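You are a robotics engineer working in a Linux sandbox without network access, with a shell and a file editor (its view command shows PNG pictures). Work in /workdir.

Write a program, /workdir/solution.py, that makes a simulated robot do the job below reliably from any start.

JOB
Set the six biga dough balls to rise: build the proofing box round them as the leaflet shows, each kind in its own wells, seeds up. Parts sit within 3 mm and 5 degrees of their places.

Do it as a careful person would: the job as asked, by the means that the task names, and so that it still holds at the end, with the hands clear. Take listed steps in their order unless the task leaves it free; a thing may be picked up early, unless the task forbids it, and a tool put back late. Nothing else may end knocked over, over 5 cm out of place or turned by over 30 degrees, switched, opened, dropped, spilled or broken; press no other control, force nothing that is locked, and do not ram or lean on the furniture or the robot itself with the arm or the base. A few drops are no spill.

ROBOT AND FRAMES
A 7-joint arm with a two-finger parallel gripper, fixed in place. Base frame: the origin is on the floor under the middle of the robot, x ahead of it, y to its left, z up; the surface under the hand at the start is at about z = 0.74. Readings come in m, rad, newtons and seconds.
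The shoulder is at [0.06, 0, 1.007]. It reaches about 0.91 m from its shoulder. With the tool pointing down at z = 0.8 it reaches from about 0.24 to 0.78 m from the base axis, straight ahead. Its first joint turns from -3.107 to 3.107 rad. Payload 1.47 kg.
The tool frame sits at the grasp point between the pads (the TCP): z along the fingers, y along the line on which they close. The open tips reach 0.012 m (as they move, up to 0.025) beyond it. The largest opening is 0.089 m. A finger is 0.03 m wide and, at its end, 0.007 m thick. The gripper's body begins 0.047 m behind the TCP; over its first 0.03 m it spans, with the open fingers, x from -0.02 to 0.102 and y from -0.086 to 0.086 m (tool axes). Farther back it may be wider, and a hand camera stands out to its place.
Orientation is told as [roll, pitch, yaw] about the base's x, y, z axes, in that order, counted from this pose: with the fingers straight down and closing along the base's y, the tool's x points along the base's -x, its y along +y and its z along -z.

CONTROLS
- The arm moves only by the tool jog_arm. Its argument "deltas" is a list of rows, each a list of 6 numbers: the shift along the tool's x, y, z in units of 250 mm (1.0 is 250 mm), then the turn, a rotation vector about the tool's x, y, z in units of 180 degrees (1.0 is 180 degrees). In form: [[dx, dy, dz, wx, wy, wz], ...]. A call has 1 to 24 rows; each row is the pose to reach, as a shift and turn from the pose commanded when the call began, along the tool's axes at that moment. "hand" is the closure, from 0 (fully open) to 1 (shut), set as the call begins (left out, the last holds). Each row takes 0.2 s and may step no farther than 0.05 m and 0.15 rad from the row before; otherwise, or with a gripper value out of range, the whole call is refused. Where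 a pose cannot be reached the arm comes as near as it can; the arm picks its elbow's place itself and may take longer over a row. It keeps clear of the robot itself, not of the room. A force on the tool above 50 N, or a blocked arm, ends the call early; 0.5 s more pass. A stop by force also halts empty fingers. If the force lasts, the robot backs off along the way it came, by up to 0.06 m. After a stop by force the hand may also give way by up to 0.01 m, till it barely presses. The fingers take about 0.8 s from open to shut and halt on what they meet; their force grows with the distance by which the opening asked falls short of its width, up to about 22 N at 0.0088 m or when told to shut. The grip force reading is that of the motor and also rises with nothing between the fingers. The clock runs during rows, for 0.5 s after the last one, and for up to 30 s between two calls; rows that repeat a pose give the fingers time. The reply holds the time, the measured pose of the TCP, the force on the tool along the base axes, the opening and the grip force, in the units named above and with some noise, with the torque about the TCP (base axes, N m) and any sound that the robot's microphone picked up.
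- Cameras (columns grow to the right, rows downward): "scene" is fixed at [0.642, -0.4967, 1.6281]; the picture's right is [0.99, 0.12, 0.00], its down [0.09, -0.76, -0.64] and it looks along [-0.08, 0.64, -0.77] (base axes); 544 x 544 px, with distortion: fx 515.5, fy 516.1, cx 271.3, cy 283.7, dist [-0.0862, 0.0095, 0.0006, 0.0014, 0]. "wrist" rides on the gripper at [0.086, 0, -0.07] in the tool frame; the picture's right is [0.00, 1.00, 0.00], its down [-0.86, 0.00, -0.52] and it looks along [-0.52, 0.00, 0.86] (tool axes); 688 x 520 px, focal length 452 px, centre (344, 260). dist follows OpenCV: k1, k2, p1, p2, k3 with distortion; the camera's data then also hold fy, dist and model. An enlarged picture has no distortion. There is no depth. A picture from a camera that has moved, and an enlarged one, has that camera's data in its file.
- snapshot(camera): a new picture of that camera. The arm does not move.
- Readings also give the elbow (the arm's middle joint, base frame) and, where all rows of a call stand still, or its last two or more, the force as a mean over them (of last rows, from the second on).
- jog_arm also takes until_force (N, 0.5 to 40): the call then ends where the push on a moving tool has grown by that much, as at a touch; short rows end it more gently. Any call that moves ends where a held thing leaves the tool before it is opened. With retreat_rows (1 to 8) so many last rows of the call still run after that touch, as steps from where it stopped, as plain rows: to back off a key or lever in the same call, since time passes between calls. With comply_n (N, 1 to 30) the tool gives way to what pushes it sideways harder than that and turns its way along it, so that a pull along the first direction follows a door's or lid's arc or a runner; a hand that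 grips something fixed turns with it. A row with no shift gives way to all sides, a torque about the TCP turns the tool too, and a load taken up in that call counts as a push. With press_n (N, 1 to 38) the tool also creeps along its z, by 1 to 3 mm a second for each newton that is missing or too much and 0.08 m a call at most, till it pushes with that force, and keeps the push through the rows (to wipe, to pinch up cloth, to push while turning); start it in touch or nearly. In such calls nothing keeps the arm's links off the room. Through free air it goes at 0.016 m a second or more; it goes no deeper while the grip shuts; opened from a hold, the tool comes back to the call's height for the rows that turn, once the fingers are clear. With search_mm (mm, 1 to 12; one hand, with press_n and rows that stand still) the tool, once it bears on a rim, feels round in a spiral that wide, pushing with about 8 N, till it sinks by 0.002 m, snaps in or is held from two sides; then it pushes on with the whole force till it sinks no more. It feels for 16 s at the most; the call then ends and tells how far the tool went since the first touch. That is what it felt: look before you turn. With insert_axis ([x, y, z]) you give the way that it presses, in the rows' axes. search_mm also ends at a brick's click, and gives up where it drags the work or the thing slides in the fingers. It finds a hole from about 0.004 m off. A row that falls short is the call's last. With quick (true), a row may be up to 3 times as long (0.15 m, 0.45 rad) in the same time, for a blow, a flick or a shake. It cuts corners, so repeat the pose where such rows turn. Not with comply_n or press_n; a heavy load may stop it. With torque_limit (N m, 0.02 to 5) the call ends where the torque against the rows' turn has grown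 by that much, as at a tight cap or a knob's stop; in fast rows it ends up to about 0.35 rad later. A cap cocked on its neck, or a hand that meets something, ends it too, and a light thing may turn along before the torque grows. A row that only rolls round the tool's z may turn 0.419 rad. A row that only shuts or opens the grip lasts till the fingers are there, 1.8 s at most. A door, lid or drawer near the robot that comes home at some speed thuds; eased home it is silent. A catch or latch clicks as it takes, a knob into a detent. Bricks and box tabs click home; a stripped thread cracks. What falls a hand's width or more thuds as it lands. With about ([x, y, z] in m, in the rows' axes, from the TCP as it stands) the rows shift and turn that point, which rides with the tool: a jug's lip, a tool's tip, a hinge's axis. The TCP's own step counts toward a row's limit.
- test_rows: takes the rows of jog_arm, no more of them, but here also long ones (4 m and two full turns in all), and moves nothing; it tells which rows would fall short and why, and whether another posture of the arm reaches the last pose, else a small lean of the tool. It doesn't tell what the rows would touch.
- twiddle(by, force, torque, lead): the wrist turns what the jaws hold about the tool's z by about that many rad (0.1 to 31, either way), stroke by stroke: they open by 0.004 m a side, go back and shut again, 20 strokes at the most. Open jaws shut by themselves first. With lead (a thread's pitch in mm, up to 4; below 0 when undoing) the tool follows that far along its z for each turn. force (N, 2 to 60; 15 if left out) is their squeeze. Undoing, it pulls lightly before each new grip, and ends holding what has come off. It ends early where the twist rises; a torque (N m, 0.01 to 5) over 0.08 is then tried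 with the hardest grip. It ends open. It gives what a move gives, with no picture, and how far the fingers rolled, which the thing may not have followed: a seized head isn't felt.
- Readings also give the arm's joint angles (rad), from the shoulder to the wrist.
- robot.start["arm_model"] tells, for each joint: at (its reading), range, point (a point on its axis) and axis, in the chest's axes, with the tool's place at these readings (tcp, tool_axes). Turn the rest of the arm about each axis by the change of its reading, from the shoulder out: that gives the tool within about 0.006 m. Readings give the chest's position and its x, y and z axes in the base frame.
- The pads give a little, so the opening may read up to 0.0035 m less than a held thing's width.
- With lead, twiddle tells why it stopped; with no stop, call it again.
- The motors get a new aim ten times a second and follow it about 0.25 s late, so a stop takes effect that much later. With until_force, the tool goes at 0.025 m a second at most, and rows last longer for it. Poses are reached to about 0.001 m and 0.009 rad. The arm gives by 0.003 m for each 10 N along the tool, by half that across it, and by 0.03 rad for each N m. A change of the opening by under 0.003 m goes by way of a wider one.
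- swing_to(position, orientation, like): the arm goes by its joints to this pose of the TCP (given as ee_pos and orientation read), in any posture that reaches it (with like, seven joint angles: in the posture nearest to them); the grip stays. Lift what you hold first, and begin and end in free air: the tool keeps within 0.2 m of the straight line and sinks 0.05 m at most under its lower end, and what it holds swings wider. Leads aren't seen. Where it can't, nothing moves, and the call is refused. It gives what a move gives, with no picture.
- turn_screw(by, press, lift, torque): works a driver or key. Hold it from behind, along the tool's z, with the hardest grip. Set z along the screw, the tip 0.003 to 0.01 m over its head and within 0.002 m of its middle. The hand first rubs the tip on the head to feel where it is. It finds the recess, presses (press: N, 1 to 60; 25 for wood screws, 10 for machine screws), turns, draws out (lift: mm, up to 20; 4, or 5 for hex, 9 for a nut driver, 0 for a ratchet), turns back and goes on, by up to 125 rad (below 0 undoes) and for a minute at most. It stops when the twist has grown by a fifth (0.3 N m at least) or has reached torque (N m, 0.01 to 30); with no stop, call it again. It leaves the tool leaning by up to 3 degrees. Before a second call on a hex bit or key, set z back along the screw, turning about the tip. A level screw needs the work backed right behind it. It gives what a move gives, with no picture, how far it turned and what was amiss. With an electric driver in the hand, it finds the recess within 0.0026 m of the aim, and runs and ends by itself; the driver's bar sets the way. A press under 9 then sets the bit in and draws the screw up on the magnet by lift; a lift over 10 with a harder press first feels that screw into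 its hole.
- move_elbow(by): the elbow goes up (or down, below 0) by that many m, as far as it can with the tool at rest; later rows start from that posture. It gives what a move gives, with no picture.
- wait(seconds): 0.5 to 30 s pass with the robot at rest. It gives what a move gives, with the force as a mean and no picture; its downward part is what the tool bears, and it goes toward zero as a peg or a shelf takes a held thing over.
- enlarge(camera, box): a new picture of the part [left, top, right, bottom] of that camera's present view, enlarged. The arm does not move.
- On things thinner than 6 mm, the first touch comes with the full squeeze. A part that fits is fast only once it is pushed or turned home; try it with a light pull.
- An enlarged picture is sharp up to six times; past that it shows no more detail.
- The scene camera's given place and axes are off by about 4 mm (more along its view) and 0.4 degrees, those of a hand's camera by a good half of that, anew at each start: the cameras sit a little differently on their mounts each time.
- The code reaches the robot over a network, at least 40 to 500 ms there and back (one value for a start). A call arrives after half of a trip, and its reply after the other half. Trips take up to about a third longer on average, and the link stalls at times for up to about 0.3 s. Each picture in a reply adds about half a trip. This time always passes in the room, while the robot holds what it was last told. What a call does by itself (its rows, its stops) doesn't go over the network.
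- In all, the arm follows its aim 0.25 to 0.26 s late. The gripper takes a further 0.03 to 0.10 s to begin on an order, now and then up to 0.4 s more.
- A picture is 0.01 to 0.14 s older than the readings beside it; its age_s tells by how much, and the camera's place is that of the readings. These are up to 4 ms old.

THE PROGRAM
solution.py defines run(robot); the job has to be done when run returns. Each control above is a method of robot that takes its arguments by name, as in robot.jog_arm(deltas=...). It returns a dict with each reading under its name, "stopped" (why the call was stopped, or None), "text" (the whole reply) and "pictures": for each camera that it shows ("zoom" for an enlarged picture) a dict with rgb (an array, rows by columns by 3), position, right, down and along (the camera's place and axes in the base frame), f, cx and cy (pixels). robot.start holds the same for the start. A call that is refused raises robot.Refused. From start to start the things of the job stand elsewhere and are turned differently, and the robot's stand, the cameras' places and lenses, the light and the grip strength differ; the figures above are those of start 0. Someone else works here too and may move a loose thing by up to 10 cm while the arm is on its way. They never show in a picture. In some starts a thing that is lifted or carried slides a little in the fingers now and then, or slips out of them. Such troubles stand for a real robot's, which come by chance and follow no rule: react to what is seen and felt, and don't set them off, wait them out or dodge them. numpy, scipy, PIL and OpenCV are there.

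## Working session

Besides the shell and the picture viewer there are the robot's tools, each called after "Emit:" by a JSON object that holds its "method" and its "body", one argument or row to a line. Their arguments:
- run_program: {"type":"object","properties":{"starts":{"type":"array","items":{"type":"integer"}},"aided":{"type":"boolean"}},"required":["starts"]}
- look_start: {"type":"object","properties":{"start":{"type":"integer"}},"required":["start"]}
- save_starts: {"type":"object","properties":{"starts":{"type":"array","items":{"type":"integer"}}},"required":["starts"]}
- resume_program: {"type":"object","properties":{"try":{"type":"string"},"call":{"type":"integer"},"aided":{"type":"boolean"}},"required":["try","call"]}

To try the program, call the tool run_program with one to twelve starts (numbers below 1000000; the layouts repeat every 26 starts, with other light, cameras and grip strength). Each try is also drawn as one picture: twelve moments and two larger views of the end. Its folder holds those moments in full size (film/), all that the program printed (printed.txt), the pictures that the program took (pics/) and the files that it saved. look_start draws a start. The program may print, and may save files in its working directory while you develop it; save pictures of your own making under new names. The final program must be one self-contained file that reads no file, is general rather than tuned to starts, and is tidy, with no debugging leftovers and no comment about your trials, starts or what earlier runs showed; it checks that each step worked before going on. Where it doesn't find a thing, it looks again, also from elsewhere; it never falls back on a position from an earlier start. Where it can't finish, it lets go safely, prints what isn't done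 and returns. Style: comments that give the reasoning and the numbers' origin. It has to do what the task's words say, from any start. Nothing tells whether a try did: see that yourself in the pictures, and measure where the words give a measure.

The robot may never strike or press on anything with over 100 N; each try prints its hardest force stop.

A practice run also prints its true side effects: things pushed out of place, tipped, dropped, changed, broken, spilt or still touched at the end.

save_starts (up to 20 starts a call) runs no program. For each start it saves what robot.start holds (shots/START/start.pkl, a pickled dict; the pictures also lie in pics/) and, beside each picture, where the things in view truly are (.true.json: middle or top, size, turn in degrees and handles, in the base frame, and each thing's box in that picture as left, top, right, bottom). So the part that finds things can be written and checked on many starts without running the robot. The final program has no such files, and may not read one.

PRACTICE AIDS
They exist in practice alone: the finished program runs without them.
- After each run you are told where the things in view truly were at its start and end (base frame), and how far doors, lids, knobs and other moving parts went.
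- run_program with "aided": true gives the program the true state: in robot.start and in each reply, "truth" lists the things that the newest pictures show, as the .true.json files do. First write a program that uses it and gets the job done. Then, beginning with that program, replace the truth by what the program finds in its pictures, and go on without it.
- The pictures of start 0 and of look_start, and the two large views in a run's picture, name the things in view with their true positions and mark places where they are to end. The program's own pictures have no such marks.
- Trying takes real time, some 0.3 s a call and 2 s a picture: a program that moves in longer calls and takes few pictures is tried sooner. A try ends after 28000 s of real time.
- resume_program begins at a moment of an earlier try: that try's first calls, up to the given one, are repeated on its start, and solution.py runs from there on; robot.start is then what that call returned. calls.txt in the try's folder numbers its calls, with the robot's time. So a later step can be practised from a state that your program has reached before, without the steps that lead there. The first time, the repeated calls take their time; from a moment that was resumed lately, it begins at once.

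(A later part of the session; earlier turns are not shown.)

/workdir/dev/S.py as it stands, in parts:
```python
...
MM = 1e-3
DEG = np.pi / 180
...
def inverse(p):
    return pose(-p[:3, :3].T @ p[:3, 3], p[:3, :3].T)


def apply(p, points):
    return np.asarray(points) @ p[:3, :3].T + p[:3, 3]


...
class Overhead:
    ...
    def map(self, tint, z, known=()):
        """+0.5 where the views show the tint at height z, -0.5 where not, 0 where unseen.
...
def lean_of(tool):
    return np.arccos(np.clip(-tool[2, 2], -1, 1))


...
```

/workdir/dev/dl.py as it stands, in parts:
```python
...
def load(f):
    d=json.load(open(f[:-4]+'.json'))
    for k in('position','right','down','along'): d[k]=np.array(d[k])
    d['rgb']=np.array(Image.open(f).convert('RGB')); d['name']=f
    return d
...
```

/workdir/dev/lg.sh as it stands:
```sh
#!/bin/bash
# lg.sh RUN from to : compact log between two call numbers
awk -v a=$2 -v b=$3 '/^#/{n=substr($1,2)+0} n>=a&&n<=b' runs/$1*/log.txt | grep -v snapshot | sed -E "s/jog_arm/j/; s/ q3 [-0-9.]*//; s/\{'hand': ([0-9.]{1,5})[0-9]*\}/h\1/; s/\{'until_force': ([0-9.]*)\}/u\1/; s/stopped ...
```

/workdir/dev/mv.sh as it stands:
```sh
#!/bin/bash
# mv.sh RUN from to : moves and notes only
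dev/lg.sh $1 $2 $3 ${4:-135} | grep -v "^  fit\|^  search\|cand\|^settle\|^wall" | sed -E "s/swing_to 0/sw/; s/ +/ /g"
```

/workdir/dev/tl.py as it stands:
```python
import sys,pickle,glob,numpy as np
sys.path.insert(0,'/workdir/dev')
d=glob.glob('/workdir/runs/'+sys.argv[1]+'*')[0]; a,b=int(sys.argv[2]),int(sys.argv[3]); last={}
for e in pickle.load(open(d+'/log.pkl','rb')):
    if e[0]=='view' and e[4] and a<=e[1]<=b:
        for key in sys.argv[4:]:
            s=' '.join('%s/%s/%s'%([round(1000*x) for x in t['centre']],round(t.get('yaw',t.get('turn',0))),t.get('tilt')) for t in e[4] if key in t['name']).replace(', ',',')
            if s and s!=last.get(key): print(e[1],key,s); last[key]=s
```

```bash
cd /workdir; grep -n "=====\|TROUBLE" runs/034_start224/log.txt | cut -c1-110 | head -12;  python3 dev/tl.py 034_start224 90 260 "base" "pan" | grep -v "\[.*\[.*\[" ; python3 - <<'EOF'
import pickle
last=None
for e in pickle.load(open('/workdir/runs/034_start224/log.pkl','rb')):
    if e[0]=='view' and e[4]:
        s=[(t['centre'],t['tilt']) for t in e[4] if t['name']=='roll pan']
        if s and s!=last and e[1]<260: print(e[1],s); last=s
EOF
```

```text
456:===== 0 terracotta warming tile after call 28
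467:TROUBLE the terracotta warming tile is not where it was
507:TROUBLE a move ended early (stopped in row 1: the held thing left the tool; the commanded pose is now the 
590:===== 1 wooden rail after call 87
633:===== 2 wooden rail after call 111
703:===== 3 roll pan after call 152
767:TROUBLE the roll pan is not seen in the hand
813:TROUBLE the proofing box base is not where it was
858:===== 4 floured dough ball after call 210
938:===== 5 floured dough ball after call 244
1011:===== 6 poppy seed dough ball after call 274
1074:TROUBLE the poppy seed dough ball lies 2.7 mm off
91 base [444,294,799]/-44/0
166 base [325,253,799]/-71/0
2 [([0.687, 0.189, 0.752], 0)]
162 [([0.688, 0.188, 0.882], 2)]
166 [([0.456, 0.375, 0.863], 12)]
176 [([0.686, 0.19, 0.752], 0)]
188 [([0.69, 0.188, 0.882], 1)]
192 [([0.459, 0.378, 0.884], 0)]
194 [([0.574, 0.302, 1.099], 7)]
196 [([0.457, 0.453, 1.085], 2)]
198 [([0.374, 0.325, 0.883], 0)]
201 [([0.325, 0.254, 0.795], 0)]
210 [([0.326, 0.253, 0.792], 0)]
```

```bash
cd /workdir; dev/mv.sh 034_start224 156 170; dev/lg.sh 034_start224 162 166 | grep fit | head -8; echo; dev/mv.sh 034_start226 149 166;  dev/mv.sh 034_start226 189 235 | grep -v "sw \["
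```

```text
#156 330.6 j 7 u4 [735.3,136.,815.1] F [-0.5,0.2,-0.1] [0.03,-0.02,0.01] gap 11.7/0N 
#158 333.7 j 10 u4 [734.8,136.4,776.1] F [-0.3,-0.2,-0.1] [0.,-0.04,0.] gap 11.7/0N 
#159 335.0 j 1 h1.0 [735.8,136.6,776.3] F [-0.7,0.8,0.7] [-0.16,0.18,-0.09] gap 2.7/24N 
#160 336.6 j 5 [735.3,136.4,806.2] F [-0.9,0.3,-1.7] [-0.1,-0.07,-0.01] gap 3.2/24N 
#161 338.7 j 7 [736.1,137.1,907.8] F [-0.7,0.3,-2.3] [-0.12,-0.1,0.01] gap 3.2/24N 
#163 340.2 j 2 [736.1,137.4,910.8] F [0.,0.1,-2.1] [-0.11,-0.13,-0.01] gap 3.2/24N 
#164 345.5 j 20 [552.4,244.1,909.8] F [-0.6,1.,-1.6] [0.15,0.04,-0.01] gap 4.0/25N 
#165 349.6 j 17 [408.5,326.8,907.5] F [0.,0.4,-1.8] [-0.07,0.07,0.02] gap 4.0/25N 
TROUBLE the roll pan is not seen in the hand
#167 360.4 j 20 [590.7,223.1,908.6] F [-0.3,-0.2,-1.3] [0.12,0.01,-0.03] gap 4.0/26N 
#168 364.5 j 17 [735.2,137.8,908.1] F [0.5,-0.4,-1.9] [-0.06,-0.08,0.04] gap 4.3/25N 
#169 369.7 j 8 u4 [736.,137.9,800.] F [-0.3,-0.4,-1.9] [-0.09,-0.06,0.] gap 3.5/25N 
#170 373.3 j 20 u3 [734.7,138.,782.4] F [-0.3,-0.6,-0.7] [0.,-0.06,-0.02] gap 3.0/24N TOUCH15
  fit PAN [162.] d [-0.23,-1.71,-0.52] [18.01,0.23,-3.68] sup 0.77 0.74 at [688.25,187.38,871.83] 43.18
  fit PAN [166.] d [-1.13,1.33,3.83] [-14.53,3.14,-2.18] sup 0.18 0.12 at [459.03,378.05,870.49] -44.13
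  fit PAN [166.] d [-1.13,1.33,3.83] [-14.53,3.14,-2.18] sup 0.18 0.12 at [459.03,378.05,870.49] -44.13
  fit PAN [166.] d [1.01,-0.63,-3.44] [55.33,-14.69,-15.74] sup 0.17 0.16 at [454.5,377.15,868.86] -43.38
  fit PAN [166.] d [0.14,-1.,4.89] [-56.93,8.85,-18.64] sup 0.20 0.19 at [456.36,379.04,864.41] -43.20
  fit PAN [166.] d [-0.67,-0.97,1.3] [-30.62,7.89,-17.94] sup 0.22 0.20 at [456.58,378.03,862.13] -43.23
  fit PAN [166.] d [2.29,-1.74,6.62] [-53.63,-5.6,33.53] sup 0.15 0.13 at [458.09,375.55,870.44] -46.31
  fit PAN [166.] d [0.45,0.29,0.96] [-2.93,-25.69,10.85] sup 0.17 0.17 at [456.77,378.44,872.61] -44.80

check [-0.82,0.67,0.] 0.1486 0.1019
===== 4 floured dough ball after call 149
#150 293.4 j 1 h0.0 [373.,328.3,899.8] F [-0.2,0.2,-0.1] [0.02,0.03,0.01] gap 88.6/0N 
#151 296.0 sw [575.1,-90.,889.4] F [-0.6,-0.5,0.] [-0.01,-0.02,-0.01] gap 88.6/0N 
#153 300.0 sw [583.4,17.3,889.8] F [0.,0.,0.1] [-0.04,0.03,-0.03] gap 88.6/0N 
#155 303.1 sw [526.7,-20.3,898.6] F [0.1,0.5,0.] [-0.02,-0.01,0.01] gap 88.6/0N 
lean 25.96 0.7308 [557.,-36.,763.25]
#157 321.2 j 1 h0.346 [526.9,-20.1,898.5] F [-0.9,0.2,-0.4] [0.01,0.,0.] gap 57.7/0N 
#158 323.6 sw [533.5,-60.5,899.4] F [1.1,-0.2,0.] [0.02,0.,-0.02] gap 57.7/0N 
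#160 328.0 j 7 u4 [547.4,-46.7,819.3] F [-0.2,-0.1,0.7] [0.01,-0.03,0.01] gap 57.7/0N 
#162 331.1 j 10 u4 [555.1,-39.,780.6] F [0.2,-0.4,-0.1] [0.02,0.,0.01] gap 57.7/0N 
#163 332.1 j 1 h0.527 [555.1,-39.1,780.8] F [-0.9,-1.,-0.5] [-0.02,0.01,0.] gap 47.5/14N 
#164 333.7 j 5 [554.9,-38.7,810.7] F [-0.4,-0.6,-0.1] [-0.01,0.02,-0.02] gap 47.5/14N 
#165 335.9 j 7 [554.3,-39.7,922.6] F [0.5,0.,1.5] [0.01,0.01,-0.02] gap 41.6/0N stopped in row 7: the held thing left the tool; the co
TROUBLE a move ended early (stopped in row 7: the held thing left the tool; the commanded pose is now the measured one)
#166 337.4 j 1 h0.0 [554.2,-39.6,922.3] F [-0.4,0.5,0.4] [0.,-0.02,0.] gap 88.8/0N 
#190 413.7 j 11 u4 [612.9,100.3,788.] F [-0.5,0.2,-0.6] [0.,-0.01,-0.02] gap 58.0/0N 
#191 415.2 j 1 h0.527 [612.9,100.3,788.3] F [-0.1,0.2,0.] [0.,0.01,0.01] gap 46.4/11N 
#192 416.8 j 5 [612.4,100.1,818.4] F [0.5,1.1,0.1] [-0.02,0.02,0.02] gap 46.4/11N 
#193 418.6 j 6 [613.,100.3,910.5] F [0.2,0.,-1.2] [0.03,-0.01,0.01] gap 46.4/11N 
#195 425.3 j 20 [524.2,218.8,909.3] F [-0.7,-0.3,-0.5] [0.03,0.,0.] gap 46.1/10N 
#196 429.9 j 20 [432.5,340.8,909.7] F [0.1,1.2,-0.4] [-0.04,-0.02,0.] gap 46.1/10N 
#197 432.2 j 8 [403.1,380.9,910.1] F [-0.5,0.1,-0.9] [0.04,-0.01,0.] gap 41.5/0N stopped in row 8: the held thing left the tool; the c
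TROUBLE a move ended early (stopped in row 8: the held thing left the tool; the commanded pose is now the measured one)
#198 433.6 j 1 h0.0 [403.1,380.9,910.1] F [-0.3,-0.5,-0.9] [0.03,0.04,-0.01] gap 88.3/0N 
FOUND floured dough ball [404.5,380.,784.] -0 0
lean 6 0.6257 [404.5,380.5,807.25]
#209 471.0 j 1 h0.346 [372.5,365.3,938.] F [0.4,0.8,0.4] [0.03,-0.02,-0.02] gap 57.5/0N 
#212 474.7 j 3 u4 [403.6,380.7,864.9] F [0.2,-1.,0.1] [0.01,0.01,0.02] gap 57.5/0N 
#214 478.0 j 11 u4 [404.6,380.4,825.9] F [-0.9,-0.7,0.8] [-0.02,0.03,0.05] gap 57.5/0N 
#215 479.1 j 1 h0.527 [404.5,380.3,825.8] F [-0.8,-0.1,0.9] [0.,-0.03,-0.01] gap 46.1/11N 
#216 480.6 j 5 [404.3,381.,853.7] F [-0.7,0.3,-0.6] [-0.02,0.01,0.04] gap 46.1/10N 
#217 482.3 j 5 [403.6,380.3,910.] F [-0.3,-1.1,-0.4] [0.01,0.,-0.02] gap 46.1/11N 
#219 485.6 j 7 [403.5,380.9,910.1] F [0.6,0.,-1.1] [0.02,0.03,-0.02] gap 46.1/10N 
#221 487.3 j 3 [446.3,405.7,910.] F [-0.4,0.6,-1.3] [-0.03,0.02,0.01] gap 46.1/11N 
#222 491.1 j 6 u4 [445.3,406.8,835.2] F [-0.4,-0.2,-0.7] [0.,0.,-0.04] gap 46.1/11N 
#224 492.6 j 2 [446.,407.5,835.1] F [0.2,-0.5,-0.4] [-0.03,0.02,-0.01] gap 46.1/11N 
#225 493.6 j 2 [444.7,408.1,835.1] F [-0.7,-0.8,-0.1] [-0.02,0.02,-0.01] gap 46.1/10N 
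#226 494.7 j 2 [445.9,408.2,834.9] F [-0.7,-0.2,-1.1] [0.,0.,-0.02] gap 46.1/11N 
#227 498.9 j 18 u3 [445.4,409.2,820.6] F [-0.4,0.,0.4] [-0.01,0.,0.01] gap 46.1/11N TOUCH18
left -0.2971
centre [0.,-1.57,0.]
#228 500.4 j 4 [445.3,407.6,822.6] F [0.1,0.4,0.3] [-0.02,-0.01,-0.01] gap 46.1/11N 
#229 501.8 j 4 u3 [445.6,407.7,820.5] F [-0.1,-0.1,0.4] [0.03,0.02,0.02] gap 46.1/11N TOUCH4
centre [-0.2,-0.07,0.]
#230 503.0 j 1 h0.414 [445.6,407.6,820.5] F [-0.8,0.5,0.] [0.01,-0.03,0.] gap 52.0/0N 
#231 504.8 j 5 [446.2,407.8,860.8] F [0.4,-0.2,-0.7] [0.03,0.01,0.02] gap 52.0/0N 
#232 506.0 j 3 [445.2,407.4,895.2] F [0.5,-0.1,-0.3] [-0.03,0.01,0.01] gap 52.0/0N 
#233 507.2 j 1 h0.0 [445.2,407.4,895.3] F [-0.1,-0.5,0.6] [0.01,0.,0.01] gap 88.4/0N 
check [-0.,-0.,0.] 0 0
===== 5 floured dough ball after call 235
```

```bash
cd /workdir; grep -n "=====\|TROUBLE" runs/034_start215/log.txt | cut -c1-110 | tail -9; python3 dev/tl.py 034_start215 310 500 flax; dev/mv.sh 034_start215 316 490 | grep -v "^#.* \(sw\|j [0-9]* \)[\[h].*N $" | cut -c1-125
```

```text
862:===== 6 poppy seed dough ball after call 224
913:===== 7 poppy seed dough ball after call 254
964:===== 8 flax seed dough ball after call 284
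1020:===== 9 flax seed dough ball after call 316
1078:TROUBLE the flax seed dough ball lies 8.8 mm off
1133:TROUBLE the flax seed dough ball lies 2.9 mm off
1159:TROUBLE a swing ended early (the held thing left the tool; the commanded pose is now the measured one)
1267:TROUBLE the flax seed dough ball had to be laid down first
1320:TROUBLE the flax seed dough ball had to be laid down first
316 flax [430,-152,802]/164/0 [470,-520,758]/156/0
332 flax [430,-152,802]/164/0 [471,-519,906]/156/0
334 flax [430,-152,802]/164/0 [527,8,892]/32/34
337 flax [430,-152,802]/164/0 [495,-25,819]/32/34
347 flax [430,-152,802]/164/0 [500,-17,805]/35/12
367 flax [430,-152,802]/164/0 [502,-17,890]/35/13
369 flax [430,-152,802]/164/0 [531,-61,890]/35/13
372 flax [430,-152,802]/164/0 [495,-26,815]/35/13
380 flax [430,-152,802]/164/0 [498,-23,802]/34/0
400 flax [430,-152,802]/164/0 [499,-22,891]/34/1
404 flax [430,-152,802]/164/0 [696,-114,759]/-105/154
408 flax [430,-152,802]/164/0 [696,-115,759]/-105/154
415 flax [430,-152,802]/164/0 [696,-117,759]/-105/154
422 flax [430,-152,802]/164/0 [696,-116,897]/-106/154
431 flax [430,-152,802]/164/0 [637,-35,764]/151/100
449 flax [430,-152,802]/164/0 [637,-35,897]/144/100
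459 flax [430,-152,802]/164/0 [638,-54,758]/-104/0
477 flax [430,-152,802]/164/0 [638,-53,891]/-104/0
480 flax [430,-152,802]/164/0 [532,12,890]/106/0
483 flax [430,-152,802]/164/0 [496,-23,816]/106/0
check [1.,-1.,-0.] 0 7.394e-06
===== 9 flax seed dough ball after call 316
#317 673.7 sw [440.7,-572.,887.] F [0.2,0.4,0.] [0.02,-0.03,0.01] gap 88.5/0N 
#319 677.1 sw [526.4,-504.8,887.5] F [0.7,0.4,-0.4] [0.03,0.,0.02] gap 88.5/0N 
#321 680.0 sw [460.7,-488.1,893.8] F [0.,-0.7,1.] [-0.01,-0.01,-0.01] gap 88.5/0N 
lean 34.16 0.7925 [468.5,-519.5,757.25]
#324 718.0 sw [442.4,-523.,898.8] F [-0.4,-0.4,0.1] [0.,-0.01,-0.01] gap 58.1/0N 
#326 722.5 j 7 u4 [458.8,-521.1,813.5] F [-1.1,-0.5,-0.3] [0.,0.,0.03] gap 58.1/0N 
#328 725.7 j 11 u4 [467.4,-519.8,773.3] F [0.9,-0.1,0.2] [-0.03,-0.03,-0.04] gap 58.1/0N 
#333 737.5 sw [522.1,2.9,906.3] F [0.7,-0.8,-1.2] [0.02,-0.01,0.01] gap 47.2/14N 
#336 742.9 j 6 u4 [489.5,-29.9,832.8] F [0.3,-0.5,-0.8] [-0.01,0.01,0.02] gap 47.2/14N 
#341 749.9 j 18 u3 [489.9,-28.8,821.5] F [0.4,0.3,1.3] [0.03,-0.03,0.] gap 47.2/14N TOUCH15
left 2.105
centre [0.54,-0.37,-0.]
#346 756.0 sw [469.7,-50.7,897.2] F [-0.2,-0.1,-0.8] [0.01,0.03,-0.01] gap 88.7/0N 
check [7.51,-4.99,0.] 0 8.144e-06
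#348 760.7 sw [504.3,-48.2,979.9] F [-0.4,-0.4,0.2] [0.05,-0.02,-0.03] gap 88.7/0N 
#350 764.8 sw [506.8,-1.3,979.2] F [0.5,0.1,-0.6] [0.02,-0.02,0.03] gap 88.7/0N 
check [7.44,-4.74,0.] 0 0.0001662
TROUBLE the flax seed dough ball lies 8.8 mm off
#352 769.2 sw [519.8,-71.6,929.5] F [-0.7,0.7,0.5] [0.,0.03,0.01] gap 88.7/0N 
#354 772.4 sw [524.1,37.3,929.7] F [0.2,-0.2,-0.4] [-0.03,0.,0.02] gap 88.7/0N 
#356 775.5 sw [468.6,-1.8,937.5] F [-0.2,0.7,0.] [-0.04,-0.05,0.01] gap 88.7/0N 
lean 8.157 0.9165 [501.28,-17.39,806.25]
#359 811.3 sw [488.6,-29.5,901.3] F [-0.3,0.2,-0.3] [0.03,-0.01,0.01] gap 57.7/0N 
#361 813.8 j 3 u4 [492.3,-25.2,866.] F [0.5,0.4,-0.7] [0.,0.02,0.] gap 57.7/0N 
#363 816.9 j 11 u4 [498.1,-19.2,826.6] F [0.,-0.7,0.1] [-0.02,0.,-0.02] gap 57.7/0N 
#368 823.5 sw [527.3,-63.9,912.3] F [-0.6,-0.6,-0.3] [0.02,-0.01,-0.01] gap 47.0/13N 
#371 828.9 j 6 u4 [491.4,-28.7,836.8] F [0.7,0.2,-0.3] [-0.02,-0.01,-0.01] gap 47.0/13N 
#373 832.5 j 17 u3 [491.4,-28.5,826.6] F [0.5,-0.9,0.1] [0.,0.,-0.01] gap 47.0/14N TOUCH12
left 3.393
#374 833.8 j 7 u3 [491.5,-28.5,826.6] F [-0.3,0.8,0.6] [0.,-0.01,0.] gap 47.0/14N TOUCH4
left 3.393
centre [-0.08,-0.28,-0.]
#379 840.8 sw [469.,1.9,896.9] F [-0.3,-0.4,-0.2] [0.02,-0.01,0.01] gap 88.7/0N 
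check [1.5,-2.5,-0.] 0 9.156e-06
#381 842.8 sw [503.6,-48.7,979.3] F [-0.1,1.3,-0.6] [0.02,-0.01,-0.01] gap 88.7/0N 
#383 846.9 sw [506.1,-2.3,979.] F [-0.1,0.5,-0.5] [0.01,0.01,-0.02] gap 88.7/0N 
check [1.59,-2.47,-0.] 0 9.401e-05
TROUBLE the flax seed dough ball lies 2.9 mm off
#385 851.3 sw [516.4,-78.4,929.6] F [0.6,0.3,0.4] [-0.04,-0.06,-0.04] gap 88.7/0N 
#387 854.4 sw [522.4,30.8,929.] F [-0.3,0.7,0.3] [-0.01,0.,0.01] gap 88.7/0N 
#389 857.5 sw [466.1,-7.7,938.1] F [0.1,1.4,0.2] [0.01,0.01,0.02] gap 88.7/0N 
lean 1.205 0.8846 [498.68,-22.44,803.25]
#392 893.3 sw [485.2,-35.5,900.7] F [-1.1,-0.3,0.3] [0.,0.01,-0.02] gap 58.1/0N 
#394 895.8 j 3 u4 [490.,-30.7,862.8] F [0.7,0.6,-0.4] [-0.01,-0.04,0.02] gap 58.1/0N 
#396 899.0 j 11 u4 [495.7,-25.5,824.3] F [-0.3,0.6,-0.1] [0.02,0.01,0.01] gap 58.1/0N 
#401 906.2 sw [528.3,-63.1,912.1] F [0.,1.,0.3] [0.04,0.01,0.02] gap 41.5/0N the held thing left the tool; the commanded pose
TROUBLE a swing ended early (the held thing left the tool; the commanded pose is now the measured one)
#403 908.9 sw [494.8,-54.5,972.1] F [0.4,-0.6,0.4] [0.01,0.,-0.01] gap 88.5/0N 
#405 911.7 sw [547.,-24.5,972.3] F [0.2,0.3,0.7] [-0.01,-0.02,-0.01] gap 88.5/0N 
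FOUND flax seed dough ball [695.5,-111.5,752.] -0 0
#407 925.0 sw [684.4,-169.1,897.5] F [-0.4,-0.5,0.7] [-0.03,-0.04,-0.01] gap 88.5/0N 
#409 929.3 sw [704.,-53.8,897.6] F [-0.7,-0.9,0.3] [0.01,0.,-0.01] gap 88.5/0N 
#411 931.8 sw [665.2,-92.7,905.1] F [1.,0.,0.] [-0.03,0.,0.] gap 88.5/0N 
lean 160.8 0.7858 [696.5,-114.5,759.25]
lay 160.8 85 30.25
#414 968.5 sw [630.,-167.7,906.2] F [0.4,-0.7,-0.7] [0.05,0.01,0.05] gap 58.1/0N 
#416 973.8 j 8 u4 [670.4,-137.6,813.] F [0.3,0.2,1.] [-0.03,-0.01,0.02] gap 58.1/0N 
#418 977.1 j 11 u4 [686.9,-124.1,777.4] F [-1.3,-0.1,-0.5] [0.01,-0.01,-0.03] gap 58.1/0N 
#423 989.7 sw [635.7,-59.8,920.8] F [0.9,0.3,-0.5] [0.01,0.01,0.03] gap 47.6/16N 
#424 995.2 j 8 u4 [635.4,-59.6,802.6] F [0.3,0.1,-0.1] [-0.02,-0.04,0.01] gap 47.6/16N 
#425 999.2 j 20 u3 [636.2,-60.1,779.8] F [0.8,0.7,0.] [-0.01,0.02,-0.02] gap 47.6/16N TOUCH17
TROUBLE the flax seed dough ball had to be laid down first
#430 1008.4 sw [598.5,-41.5,981.8] F [0.5,0.3,-0.2] [-0.01,0.01,-0.03] gap 88.7/0N 
#432 1010.9 sw [649.5,-8.6,981.3] F [0.1,0.4,0.] [-0.03,0.01,0.] gap 88.7/0N 
FOUND flax seed dough ball [637.5,-38.,740.] 90 0
#434 1016.2 sw [654.8,-93.1,886.9] F [0.1,-0.2,-0.1] [0.,0.,-0.01] gap 88.7/0N 
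#436 1019.5 sw [662.8,14.9,887.7] F [0.4,0.4,0.3] [-0.01,0.,-0.01] gap 88.7/0N 
#438 1022.5 sw [605.9,-22.5,894.] F [0.8,-0.3,0.3] [0.,-0.03,0.02] gap 88.7/0N 
lean 104.7 0.7959 [638.,-34.5,764.25]
lay 104.7 25 39.67
#441 1051.0 sw [644.9,67.8,899.2] F [0.2,-0.2,-0.4] [0.02,-0.01,0.04] gap 58.0/0N 
#443 1056.1 j 8 u4 [640.,5.7,816.7] F [-0.5,-0.5,-0.1] [-0.01,0.01,0.02] gap 58.0/0N 
#445 1059.3 j 11 u4 [638.5,-20.4,783.5] F [0.1,-0.3,0.2] [0.,-0.04,-0.03] gap 58.0/0N 
#451 1069.4 sw [636.3,-62.4,916.] F [-0.7,0.1,-0.9] [-0.01,-0.01,0.] gap 46.3/13N 
#452 1074.7 j 8 u4 [636.3,-62.,803.6] F [-0.3,-0.2,-0.4] [-0.02,-0.03,-0.02] gap 46.3/14N 
#453 1078.7 j 20 u3 [636.6,-62.6,780.3] F [0.6,0.2,0.9] [0.,-0.01,0.03] gap 46.3/14N TOUCH17
TROUBLE the flax seed dough ball had to be laid down first
#458 1086.7 sw [599.,-40.9,978.7] F [-0.2,0.1,0.5] [-0.06,-0.02,-0.07] gap 88.2/0N 
#460 1089.2 sw [649.3,-7.9,978.5] F [0.4,-0.5,1.1] [0.,0.01,0.03] gap 88.2/0N 
FOUND flax seed dough ball [639.,-53.5,740.] 90 0
#462 1094.8 sw [655.1,-109.9,887.4] F [0.7,0.9,-0.9] [-0.01,-0.01,0.] gap 88.2/0N 
#464 1098.1 sw [665.6,-1.,887.7] F [-0.6,0.6,-0.2] [-0.01,-0.02,-0.03] gap 88.2/0N 
#466 1101.1 sw [607.5,-36.9,893.4] F [0.1,-1.,-0.8] [-0.01,0.,-0.01] gap 88.2/0N 
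lean 2.471 0.8334 [639.,-53.5,757.75]
#469 1121.5 sw [639.,-54.,894.5] F [-0.4,-0.2,1.] [0.01,0.02,0.03] gap 57.4/0N 
#471 1125.9 j 7 u4 [638.8,-53.,812.4] F [0.2,0.5,0.6] [0.,-0.04,0.01] gap 57.4/0N 
#473 1129.2 j 11 u4 [638.8,-52.5,771.7] F [0.,-0.2,-0.5] [0.04,0.04,0.02] gap 57.4/0N 
#482 1147.4 j 6 u4 [494.9,-23.7,829.5] F [-0.9,-0.8,-0.7] [0.01,-0.02,-0.01] gap 47.6/16N 
```

```bash
cd /workdir; grep -n "===== 10" runs/034_start219/log.txt; n=$(grep "===== 10" runs/034_start219/log.txt | awk '{print $NF}'); dev/lg.sh 034_start219 $n $((n+24)) 150 | grep -v "cand\|settle" | head -70; python3 dev/tl.py 034_start219 $n $((n+40)) "side pane"; grep "FOUND.*pane" runs/034_start219/log.txt
```

```text
1029:===== 10 long side pane after call 332
  fit PAN [332.] d [0.51,-0.89,0.] [0.,0.,-0.09] sup 0.63 0.51 at [386.25,363.65,779.19] -44.13
  search BALL [332.] d [0.5,1.,0.] sup 1.03 1.03 at [409.85,296.28,783.45]
check [-0.34,1.07,0.] 0 1.479e-06
===== 10 long side pane after call 332
#333 731.6 j 1 h0.831 [409.8,333.9,896.9] F [0.6,-0.5,1.1] [-0.01,-0.01,0.03] gap 14.7/0N 
#334 732.6 j 2  [409.,337.9,903.2] F [0.3,0.,-0.6] [0.01,0.,-0.01] gap 14.7/0N 
#335 738.0 swing_to 0  [231.5,611.7,906.3] F [1.1,0.7,0.1] [-0.04,0.01,-0.02] gap 14.7/0N 
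  fit SHORT_PANE [336.] d [0.57,-2.03,-0.52] [-22.99,1.28,3.01] sup 0.99 0.97 at [236.8,606.56,747.41] -29.26
#337 740.0 j 3 u4 [233.9,612.4,886.4] F [-0.4,0.,-0.2] [0.01,-0.01,-0.01] gap 14.7/0N 
  fit SHORT_PANE [336.,338.] d [-0.03,-0.04,0.07] [0.63,1.06,-0.42] sup 0.99 0.95 at [236.76,606.54,747.48] -29.28
#339 743.0 j 10 u4 [232.4,611.8,846.5] F [-0.2,0.7,-0.3] [0.02,0.03,-0.01] gap 14.7/0N 
#340 744.0 j 1 h1.0 [232.4,611.8,846.5] F [0.2,0.,0.1] [0.01,-0.04,0.02] gap 4.8/22N 
#341 746.4 j 9 u15 [216.2,581.4,846.5] F [0.4,1.7,-0.9] [0.16,-0.06,0.02] gap 4.8/22N 
slid 34.44 35
#342 747.4 j 1 h0.831 [216.2,581.2,846.3] F [-0.4,0.9,-0.1] [0.02,0.01,0.02] gap 14.8/0N 
#343 749.0 j 5  [215.8,582.1,886.5] F [-0.6,-0.1,0.7] [-0.01,0.02,0.01] gap 14.8/0N 
#344 750.0 j 2  [215.5,581.6,898.8] F [-0.6,1.2,0.4] [-0.01,-0.02,0.02] gap 14.8/0N 
#345 754.5 swing_to 0  [351.,643.3,902.7] F [0.2,-0.5,0.6] [-0.02,0.01,0.] gap 14.8/0N 
  fit LONG_PANE [346.] d [-0.66,-2.59,0.08] [13.74,-0.18,15.36] sup 0.46 0.39 at [277.67,681.33,747.34] -28.47
#347 756.5 j 3 u4 [342.1,643.8,884.1] F [0.8,-0.2,0.] [0.04,-0.02,0.03] gap 14.8/0N 
  fit LONG_PANE [346.,348.] d [-0.01,0.65,0.09] [12.96,0.11,-5.79] sup 0.48 0.59 at [277.97,681.9,747.43] -28.80
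  search LONG_PANE [348.] d [10.,-7.,0.] sup 0.76 0.76 at [287.67,674.33,747.34]
  fit LONG_PANE [348.] d [-1.01,4.01,0.03] [37.34,-0.3,-8.71] sup 0.57 0.52 at [288.69,678.33,747.37] -28.97
TROUBLE the long side pane is not where it was
#349 758.0 j 2  [347.9,640.7,902.7] F [-0.4,0.,-0.4] [-0.02,0.03,0.03] gap 14.8/0N 
#350 759.4 j 1 h0.0 [347.8,640.7,902.8] F [-0.4,0.,-0.4] [0.05,0.,-0.01] gap 89.0/0N 
#351 762.1 swing_to 0  [265.9,645.2,1090.9] F [-1.2,-0.3,-0.6] [0.01,0.01,0.] gap 89.0/0N 
#353 764.0 swing_to 0  [279.4,672.9,1092.9] F [0.6,-0.1,-0.6] [0.04,0.01,0.05] gap 89.0/0N 
  fit LONG_PANE [352.,354.] d [0.,1.03,0.] [0.,0.,-25.3] sup 0.77 0.31 at [275.52,679.09,748.] 150.59
  search LONG_PANE [352.,354.] d [0.,0.,0.] sup 0.77 0.75 at [275.52,679.09,748.]
  fit LONG_PANE [352.,354.] d [-1.17,-0.01,0.26] [0.,0.,0.14] sup 0.84 0.44 at [276.54,678.52,748.26] 150.60
  fit LONG_PANE [352.,354.] d [0.03,-0.,0.11] [0.,0.,-0.02] sup 0.84 0.44 at [276.52,678.53,748.37] 150.60
  fit LONG_PANE [352.,354.] d [0.,0.,0.] [0.,0.,0.] sup 0.00 0.02 at [224.,920.,748.] 164.71
  search LONG_PANE [352.,354.] d [39.24,-22.39,0.] sup 0.15 0.14 at [263.24,897.61,748.]
  fit LONG_PANE [352.,354.] d [-0.,0.,0.] [0.,0.,0.] sup 0.00 0.01 at [263.24,897.61,748.] 164.71
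  fit LONG_PANE [352.,354.] d [0.,-0.,0.] [0.,0.,0.] sup 0.00 0.01 at [263.24,897.61,748.] 164.71
  fit LONG_PANE [352.,354.] d [0.,-0.36,0.] [0.,0.,-25.45] sup 0.76 0.27 at [256.17,644.32,748.] 150.59
  search LONG_PANE [352.,354.] d [0.,0.,0.] sup 0.73 0.68 at [256.17,644.32,748.]
  fit LONG_PANE [352.,354.] d [-1.14,0.04,-0.24] [0.,0.,0.01] sup 0.88 0.45 at [257.14,643.72,747.76] 150.59
  fit LONG_PANE [352.,354.] d [0.01,0.02,-0.13] [0.,0.,0.] sup 0.88 0.49 at [257.12,643.71,747.63] 150.59
FOUND long side pane [257.12,643.71,747.63] -29.41 1.207e-06
TROUBLE there is no way to take the long side pane
#355 769.8 swing_to 0  [84.2,381.8,1175.2] F [0.5,0.5,-0.1] [0.04,0.02,0.] gap 89.0/0N 
332 side pane [238,608,797]/-29/1 [258,643,797]/-29/1 [277,678,797]/-29/1 [297,713,797]/-29/1
346 side pane [222,579,797]/-29/3 [240,612,797]/-29/2 [259,646,797]/-29/3 [279,681,797]/-29/3
FOUND long side pane [293.65,715.01,747.97] -29.25 0
FOUND long side pane [273.56,679.59,747.34] -28.44 0
FOUND short side pane [234.57,610.03,747.79] -28.53 3.195e-06
FOUND short side pane [253.6,644.01,747.89] -29.14 1.207e-06
FOUND long side pane [257.12,643.71,747.63] -29.41 1.207e-06
```

```bash
cd /workdir; cat > dev/off.py <<'EOF'
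# true offsets of seated parts in the base's frame, over a run
import sys,pickle,glob,numpy as np
for d in sorted(glob.glob('/workdir/runs/'+sys.argv[1]+'*')):
    last=None; out=[]; B=None
    for e in pickle.load(open(d+'/log.pkl','rb')):
        if e[0]=='view' and e[4]:
            T={t['name']:t for t in e[4]}; B=T.get('proofing box base',B); t=T.get(sys.argv[2])
            if t and B:
                a=np.radians(B.get('yaw',B.get('turn'))); o=(np.array(t['centre'])-B['centre'])*1000
                o=(round(o[0]*np.cos(a)+o[1]*np.sin(a),1),round(-o[0]*np.sin(a)+o[1]*np.cos(a),1),round(t['centre'][2]*1000))
                if np.hypot(*o[:2])<10 and o!=last: out.append('#%d %s,%s,%s'%(e[1],*o)); last=o
    print(d[-8:],' | '.join(out))
EOF
python3 dev/off.py 034 "roll pan"; python3 dev/off.py 034 "proofing box lid"; grep -n "=====\|TROUBLE" runs/034_start220/log.txt | cut -c1-100 | head -9
```

```text
start211 #133 -1.0,1.0,795 | #139 0.0,0.0,792 | #320 -1.0,0.0,792
start214 #122 0.0,0.0,795 | #127 0.6,0.8,792 | #235 1.4,0.2,792 | #361 2.0,1.0,792
start215 #155 -0.0,-1.0,796 | #163 0.0,0.0,792 | #254 -2.0,-1.0,792
start216 #138 -0.7,-0.7,795 | #143 0.0,0.0,792
start217 
start218 #135 -0.9,1.1,796 | #143 0.0,0.0,792 | #353 1.1,0.9,792
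start219 #118 -0.7,-0.7,795 | #123 0.0,0.0,792 | #214 0.7,-0.7,792 | #234 1.4,-0.0,792
start220 #139 0.7,0.7,795 | #149 -0.7,-0.7,792 | #287 -2.9,-1.3,792
start221 #139 -1.0,-0.1,796 | #147 1.0,0.1,792 | #183 -0.0,0.0,792
start222 #125 -0.0,0.0,795 | #130 -0.0,0.0,792 | #395 -1.0,-0.0,792
start224 #201 -0.9,0.3,795 | #210 0.3,0.9,792
start226 #143 0.7,0.7,795 | #149 -1.4,1.5,792
start211 #502 1.0,-1.0,880 | #512 1.0,1.0,868 | #570 -1.0,0.0,868
start214 #518 0.8,-0.6,880 | #527 0.6,0.8,868
start215 
start216 #459 1.4,-1.4,881 | #467 0.7,0.7,868
start217 
start218 #492 2.1,0.8,879 | #503 0.0,0.0,868 | #543 1.2,1.9,868
start219 
start220 #474 0.7,0.7,880 | #482 1.5,1.4,868
start221 #544 -0.0,0.0,881 | #551 -0.1,1.0,868 | #586 -1.9,-1.1,868
start222 #515 -2.0,-0.1,881 | #525 -1.0,-1.0,868 | #566 -1.0,-0.0,868
start224 #558 -0.9,0.3,879 | #566 0.7,1.9,868 | #603 1.6,1.6,868 | #619 0.3,0.9,868
start226 
458:===== 0 terracotta warming tile after call 30
504:===== 1 wooden rail after call 55
551:===== 2 wooden rail after call 81
599:===== 3 roll pan after call 108
658:TROUBLE the roll pan is not seen in the hand
719:===== 4 floured dough ball after call 149
767:TROUBLE a move ended early (stopped in row 5: the held thing left the tool; the commanded pose i
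882:===== 5 floured dough ball after call 201
953:===== 6 poppy seed dough ball after call 229
```

```bash
cd /workdir; sed -n 1,74p dev/src/40_parts.py; dev/lg.sh 034_start220 272 288 140 | grep -v cand | sed -E "s/swing_to 0/sw/; s/ +/ /g"; python3 dev/tl.py 034_start220 257 290 poppy "roll pan"
```

```text
# Sizes in mm, measured on the parts with the hand's camera. Each part's origin is the
# middle of its underside, with x along its length.
CORNERS = ((1, 1), (-1, 1), (-1, -1), (1, -1))
PLATE_TOP, POST_TOP, LID_TOP, BAR_LEVEL = 20.0, 118.0, 123.0, 89.5


def mirrored(x, y):
    """A rectangle of the first quadrant, repeated in all four."""
    return [(sx * np.array(x), sy * np.array(y)) for sx, sy in CORNERS]


def make_base():
    """Plate and posts. Each post has two slots between thin lips."""
    tops = (mirrored((109.5, 123), (79.5, 93))
            + mirrored((102.5, 109.5), (79.5, 82.3)) + mirrored((102.5, 109.5), (88.7, 93))
            + mirrored((109.5, 112.3), (72.5, 79.5)) + mirrored((118.7, 123), (72.5, 79.5)))
    solids = [block((-123.2, 123.2), (-93.2, 93.2), (0, PLATE_TOP), 1.3)]
    solids += [block(x, y, (PLATE_TOP, POST_TOP)) for x, y in tops]
    rim = [(102.5, 93), (102.5, 88.7), (109.5, 88.7), (109.5, 82.3), (102.5, 82.3),
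           (102.5, 79.5), (109.5, 79.5), (109.5, 72.5), (112.3, 72.5), (112.3, 79.5),
           (118.7, 79.5), (118.7, 72.5), (123, 72.5), (123, 93)]
    marks = [marked(np.array(rim) * (sx, sy), POST_TOP, sx * sy) for sx, sy in CORNERS]
    seat = [(84.5, 38.5), (101, 38.5), (101, 61.5), (84.5, 61.5), (84.5, 57.7), (97, 57.7),
            (97, 42.3), (84.5, 42.3)]
    corner = [(61, 12), (65, 12), (65, 32), (45, 32), (45, 28), (61, 28)]
    for (rim, top), (sx, sy) in itertools.product(((seat, 29.7), (corner, 25.7)), CORNERS):
        marks.append(marked(np.array(rim) * (sx, sy), top, sx * sy))
    return Shape(solids, (0.5, 0, 0.5), marks, outlined=1)


def make_pan():
    """A floor, a thin wall, and a ring round each well. The metal mirrors the room, so only
    the flat tops of wall and rings, which are always bright, are used as edges."""
    solids = [block((-101, 101), (-71, 71), (0, 3))]
    for s in (1, -1):
        solids += [block((-100, 100), (s * 71, s * 73), (0, 23.7)),
                   block((s * 101, s * 103), (-70, 70), (0, 23.7))]
    marks = []
    for out, sign in ((2.1, 1), (-0.1, -1)):
        for s in (1, -1):
            marks += [marked(s * np.array([(88, 71 + out), (-88, 71 + out)]), 23.7, sign, False),
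                      marked(s * np.array([(101 + out, -58), (101 + out, 58)]), 23.7, sign, False)]
    for x, y in itertools.product((-WELL_X, 0, WELL_X), (-WELL_Y, WELL_Y)):
        solids.append(lathe([(28, 3), (28, 8.4)], 12, x, y))
        marks += [marked(circle(27.9, x, y), 8.4), marked(circle(25.9, x, y), 8.4, -1)]
    return Shape(solids, GREY, marks, outlined=0)


def make_pane(length):
    """The blue bars along the top and the sides; the glass between them can hardly be seen.

    Seen from above, only the lower ends and the dark seams between the bars tell where the
    pane is lengthwise. They are short, so they are counted several times."""
    x, y = length / 2, (-2.5, 2.5)
    bars = [block((-x, x), y, (BAR_LEVEL, 98)), block((-x, 12 - x), y, (0, 98)), block((x - 12, x), y, (0, 98))]
    ends = [marked([(s * x, -2), (s * x, 2)], 0, s, False) for s in (1, -1)]
    seams = [marked([(at + 0.2 * s, -2), (at + 0.2 * s, 2)], 98, -s, False)
             for at in (x - 12, 12 - x) for s in (1, -1)]
    return Shape(bars, BLUE, 6 * ends, 3 * seams, bulk=[block((-x, x), (-1, 1), (0, 98))])


def make_lid():
    """The blue frame, with a bevel down to the glass, and the knob's pale top with its hole.
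    A lip 9 mm deep under the frame drops into the box."""
    rings = [(np.array(CORNERS) * (x, y), z) for x, y, z in
             ((123.2, 93.1, 9), (123.2, 93.1, 13.75), (105, 75, 13.75), (103.4, 73.4, 13))]
    bars = [Solid(np.array([(*ring[k + j], z) for j in (-1, 0) for ring, z in rings]) * MM)
            for k in range(4)]
    knob = [marked(circle(17.1), KNOB_TOP), marked(circle(3.25), KNOB_TOP - 2, -1)]
    return Shape(bars, BLUE, shades=3 * knob, rough=0.4,
                 bulk=[block((-109, 109), (-79, 79), (0, 13)), lathe([(17.2, 13), (17.2, KNOB_TOP)])])


WELL_X, WELL_Y, WELL_FLOOR, PAN_LEVEL, KNOB_TOP = 64.2, 33.0, 4.0, 40.0, 37.4
#272 620.1 j 1 h0.527 [389.8,71.9,771.6] F [0.5,0.5,0.2] [0.02,0.01,0.] gap 47.4/16N 
#273 621.9 j 5 [389.3,73.,802.7] F [0.7,0.1,-0.7] [-0.02,-0.03,-0.02] gap 47.4/16N 
#274 624.0 j 7 [389.5,72.9,905.1] F [-0.2,0.,-0.3] [0.03,0.,-0.02] gap 47.4/16N 
 search BALL [275.] d [0.43,0.25,5.] sup 0.82 0.82 at [389.63,73.75,874.5]
#276 628.0 j 10 [383.6,320.,903.7] F [0.3,-0.1,-0.6] [0.,0.,0.01] gap 47.4/16N 
 search BALL [277.] d [0.,0.,3.5] sup 0.66 0.66 at [383.13,320.55,872.6]
 fit PAN [277.] d [0.21,0.11,0.] [-0.,0.,-1.15] sup 0.76 0.71 at [403.71,299.59,779.78] -42.82
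#278 630.0 j 3 [333.8,318.2,902.2] F [-0.1,-0.2,0.3] [-0.05,-0.02,0.] gap 47.4/16N 
#279 633.9 j 6 u4 [334.1,318.5,828.5] F [0.5,-0.4,-1.5] [0.01,0.03,-0.04] gap 47.4/16N 
 fit PAN [277.,280.] d [-0.03,-0.05,0.] [0.,-0.,1.06] sup 0.63 0.54 at [403.65,299.57,779.78] -42.76
settle [0.46,-0.1,0.17] [0.3,2.75,-0.83]
#281 638.6 j 17 u3 [335.,318.8,815.5] F [-0.2,-0.2,1.] [-0.01,0.05,-0.01] gap 47.4/16N TOUCH16
left 0.8334
centre [-0.39,-0.39,-0.]
#282 639.8 j 1 h0.414 [334.9,318.8,815.4] F [0.5,-1.6,-0.3] [-0.01,0.,-0.01] gap 52.5/0N 
#283 641.5 j 5 [335.1,317.3,855.7] F [0.,0.1,-0.2] [0.01,0.,-0.02] gap 52.5/0N 
#284 642.8 j 3 [335.,317.6,895.6] F [0.7,0.1,-0.5] [-0.01,0.02,-0.03] gap 52.5/0N 
#285 644.5 j 1 h0.0 [335.,317.6,895.5] F [-0.1,-0.1,-0.1] [0.01,0.04,0.02] gap 88.4/0N 
#286 646.5 sw [296.2,317.1,897.] F [1.,-0.2,0.7] [0.03,0.01,0.02] gap 88.4/0N 
 fit PAN [287.] d [-2.13,-0.6,0.] [-0.,0.,-2.6] sup 0.91 0.91 at [401.68,300.57,779.78] -42.91
 search BALL [287.] d [0.,0.,0.] sup 0.63 0.63 at [332.18,320.11,783.56]
check [-0.,0.,0.] 0 0
===== 8 flax seed dough ball after call 287
#288 650.7 sw [631.,-124.5,898.2] F [0.,0.,-0.2] [0.03,0.01,-0.01] gap 88.4/0N 
259 poppy [390,72,758]/149/0 [474,279,802]/-99/0
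259 roll pan [404,299,792]/-43/0
275 poppy [390,73,892]/149/0 [474,279,802]/-99/0
277 poppy [384,320,890]/-149/0 [474,279,802]/-99/0
280 poppy [334,319,815]/-148/0 [474,279,802]/-99/0
287 poppy [333,320,802]/-148/0 [472,280,802]/-99/0
287 roll pan [402,300,792]/-43/0
```

```bash
cd /workdir; cat > dev/t93.py <<'EOF'
import sys,pickle,glob,numpy as np
sys.path.insert(0,'dev')
from S import *
np.set_printoptions(suppress=True,precision=1,linewidth=200)
rows=[]
for d in sorted(glob.glob('runs/034*')+glob.glob('runs/032*')):
    L=pickle.load(open(d+'/log.pkl','rb')); V={e[1]:e for e in L if e[0]=='view'}; F=[e for e in L if e[0]=='fit']
    for k,e in enumerate(F[:-2]):
        n=F[k+1]
        if e[1]=='PAN' and len(e[4])==2 and n[1]=='PAN' and len(n[4])==1 and F[k+2][1]=='BALL' and .04<V[e[4][1]][3]<.05 and n[4][0]>e[4][1]:
            tool=inverse(e[3])@V[e[4][1]][2]; sh=(inverse(e[3])@n[3])[:2,3]/MM; b=(inverse(n[3])@F[k+2][3])[:2,3]/MM
            w=np.round(b/(64.2,33)); off=b-w*(64.2,33)
            T=[t for t in V[e[4][1]][4] if 'ball' in t['name']]; t=min(T,key=lambda t:np.linalg.norm(np.array(t['centre'])-V[e[4][1]][2][:3,3]))
            inh=apply(inverse(V[e[4][1]][2]),t['centre'])/MM
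            s=np.where(w==0,1,w); ya=tool[:2,1]*s
            rows.append((abs(w[0]),round(np.degrees(np.arctan2(ya[1],ya[0]))/15)*15%180,round(lean_of(tool)/DEG),round(17.75+inh[2]-23.3+3),*(sh*s),*(off*s),np.hypot(*sh),np.hypot(*off)))
rows=np.array(rows)
import itertools
for key,g in itertools.groupby(sorted(map(tuple,rows),key=lambda r:(r[0],r[1],r[2]>5,r[3]>14)),key=lambda r:(r[0],r[1],r[2]>5,r[3]>14)):
    g=np.array(list(g)); print([int(k) for k in key],len(g),'z',g[:,3].mean().round(1),'pan',g[:,4:6].mean(0),'max %.1f'%g[:,8].max(),'ball',g[:,6:8].mean(0),np.sort(g[:,9])[::-1][:8])
EOF
python3 dev/t93.py
```

```text
[0, 0, 0, 1] 2 z 16.0 pan [-0.5  0.1] max 0.7 ball [-0.   0.4] [0.7 0. ]
[0, 15, 0, 1] 18 z 15.9 pan [-0.1  0.1] max 1.4 ball [ 0.2 -0. ] [2.1 1.1 0.7 0.7 0.7 0.5 0.5 0.5]
[0, 15, 1, 1] 2 z 15.5 pan [-0.2 -0. ] max 1.1 ball [0.1 0.6] [1.8 0.7]
[0, 30, 0, 1] 1 z 16.0 pan [ 0.  -0.2] max 0.2 ball [-0.4  0.3] [0.5]
[0, 30, 1, 1] 1 z 15.0 pan [-0.1  0.1] max 0.1 ball [-0.   0.5] [0.5]
[0, 105, 1, 1] 1 z 17.0 pan [0.3 0.2] max 0.4 ball [-0.5  0.2] [0.5]
[0, 150, 1, 0] 1 z 14.0 pan [ 0.1 -0.1] max 0.1 ball [1.3 0.9] [1.6]
[0, 165, 0, 1] 11 z 15.9 pan [-0.1 -0. ] max 0.7 ball [0.1 0.1] [2.7 1.5 1.  0.7 0.7 0.7 0.5 0.5]
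[0, 165, 1, 1] 5 z 16.0 pan [-0.1  0.3] max 1.3 ball [ 0.4 -0.3] [0.7 0.7 0.7 0.5 0.5]
[1, 45, 1, 1] 3 z 19.0 pan [0.3 0.1] max 0.7 ball [0.6 0.7] [2.9 0.5 0. ]
[1, 90, 0, 1] 1 z 17.0 pan [0.3 0.6] max 0.7 ball [ 0.5 -1. ] [1.1]
[1, 90, 1, 1] 4 z 19.2 pan [0.1 0.3] max 0.8 ball [ 1.3 -0.8] [2.5 2.5 2.  1.8]
[1, 135, 0, 0] 55 z 11.8 pan [0.3 0.2] max 3.0 ball [-0.  -0.2] [4.  3.  2.7 2.5 2.2 2.1 2.1 2.1]
[1, 135, 0, 1] 4 z 16.2 pan [-0.  -0.3] max 0.7 ball [0.8 0.5] [2.5 2.5 1.  0.5]
[1, 135, 1, 0] 10 z 12.4 pan [ 0.1 -0. ] max 1.1 ball [0.9 0.6] [9.  2.  1.6 1.5 1.1 1.1 0.7 0.7]
[1, 135, 1, 1] 7 z 16.3 pan [ 0.1 -0.1] max 0.9 ball [-0.2 -0.4] [2.5 2.1 1.6 1.6 1.6 1.4 0.5]
```

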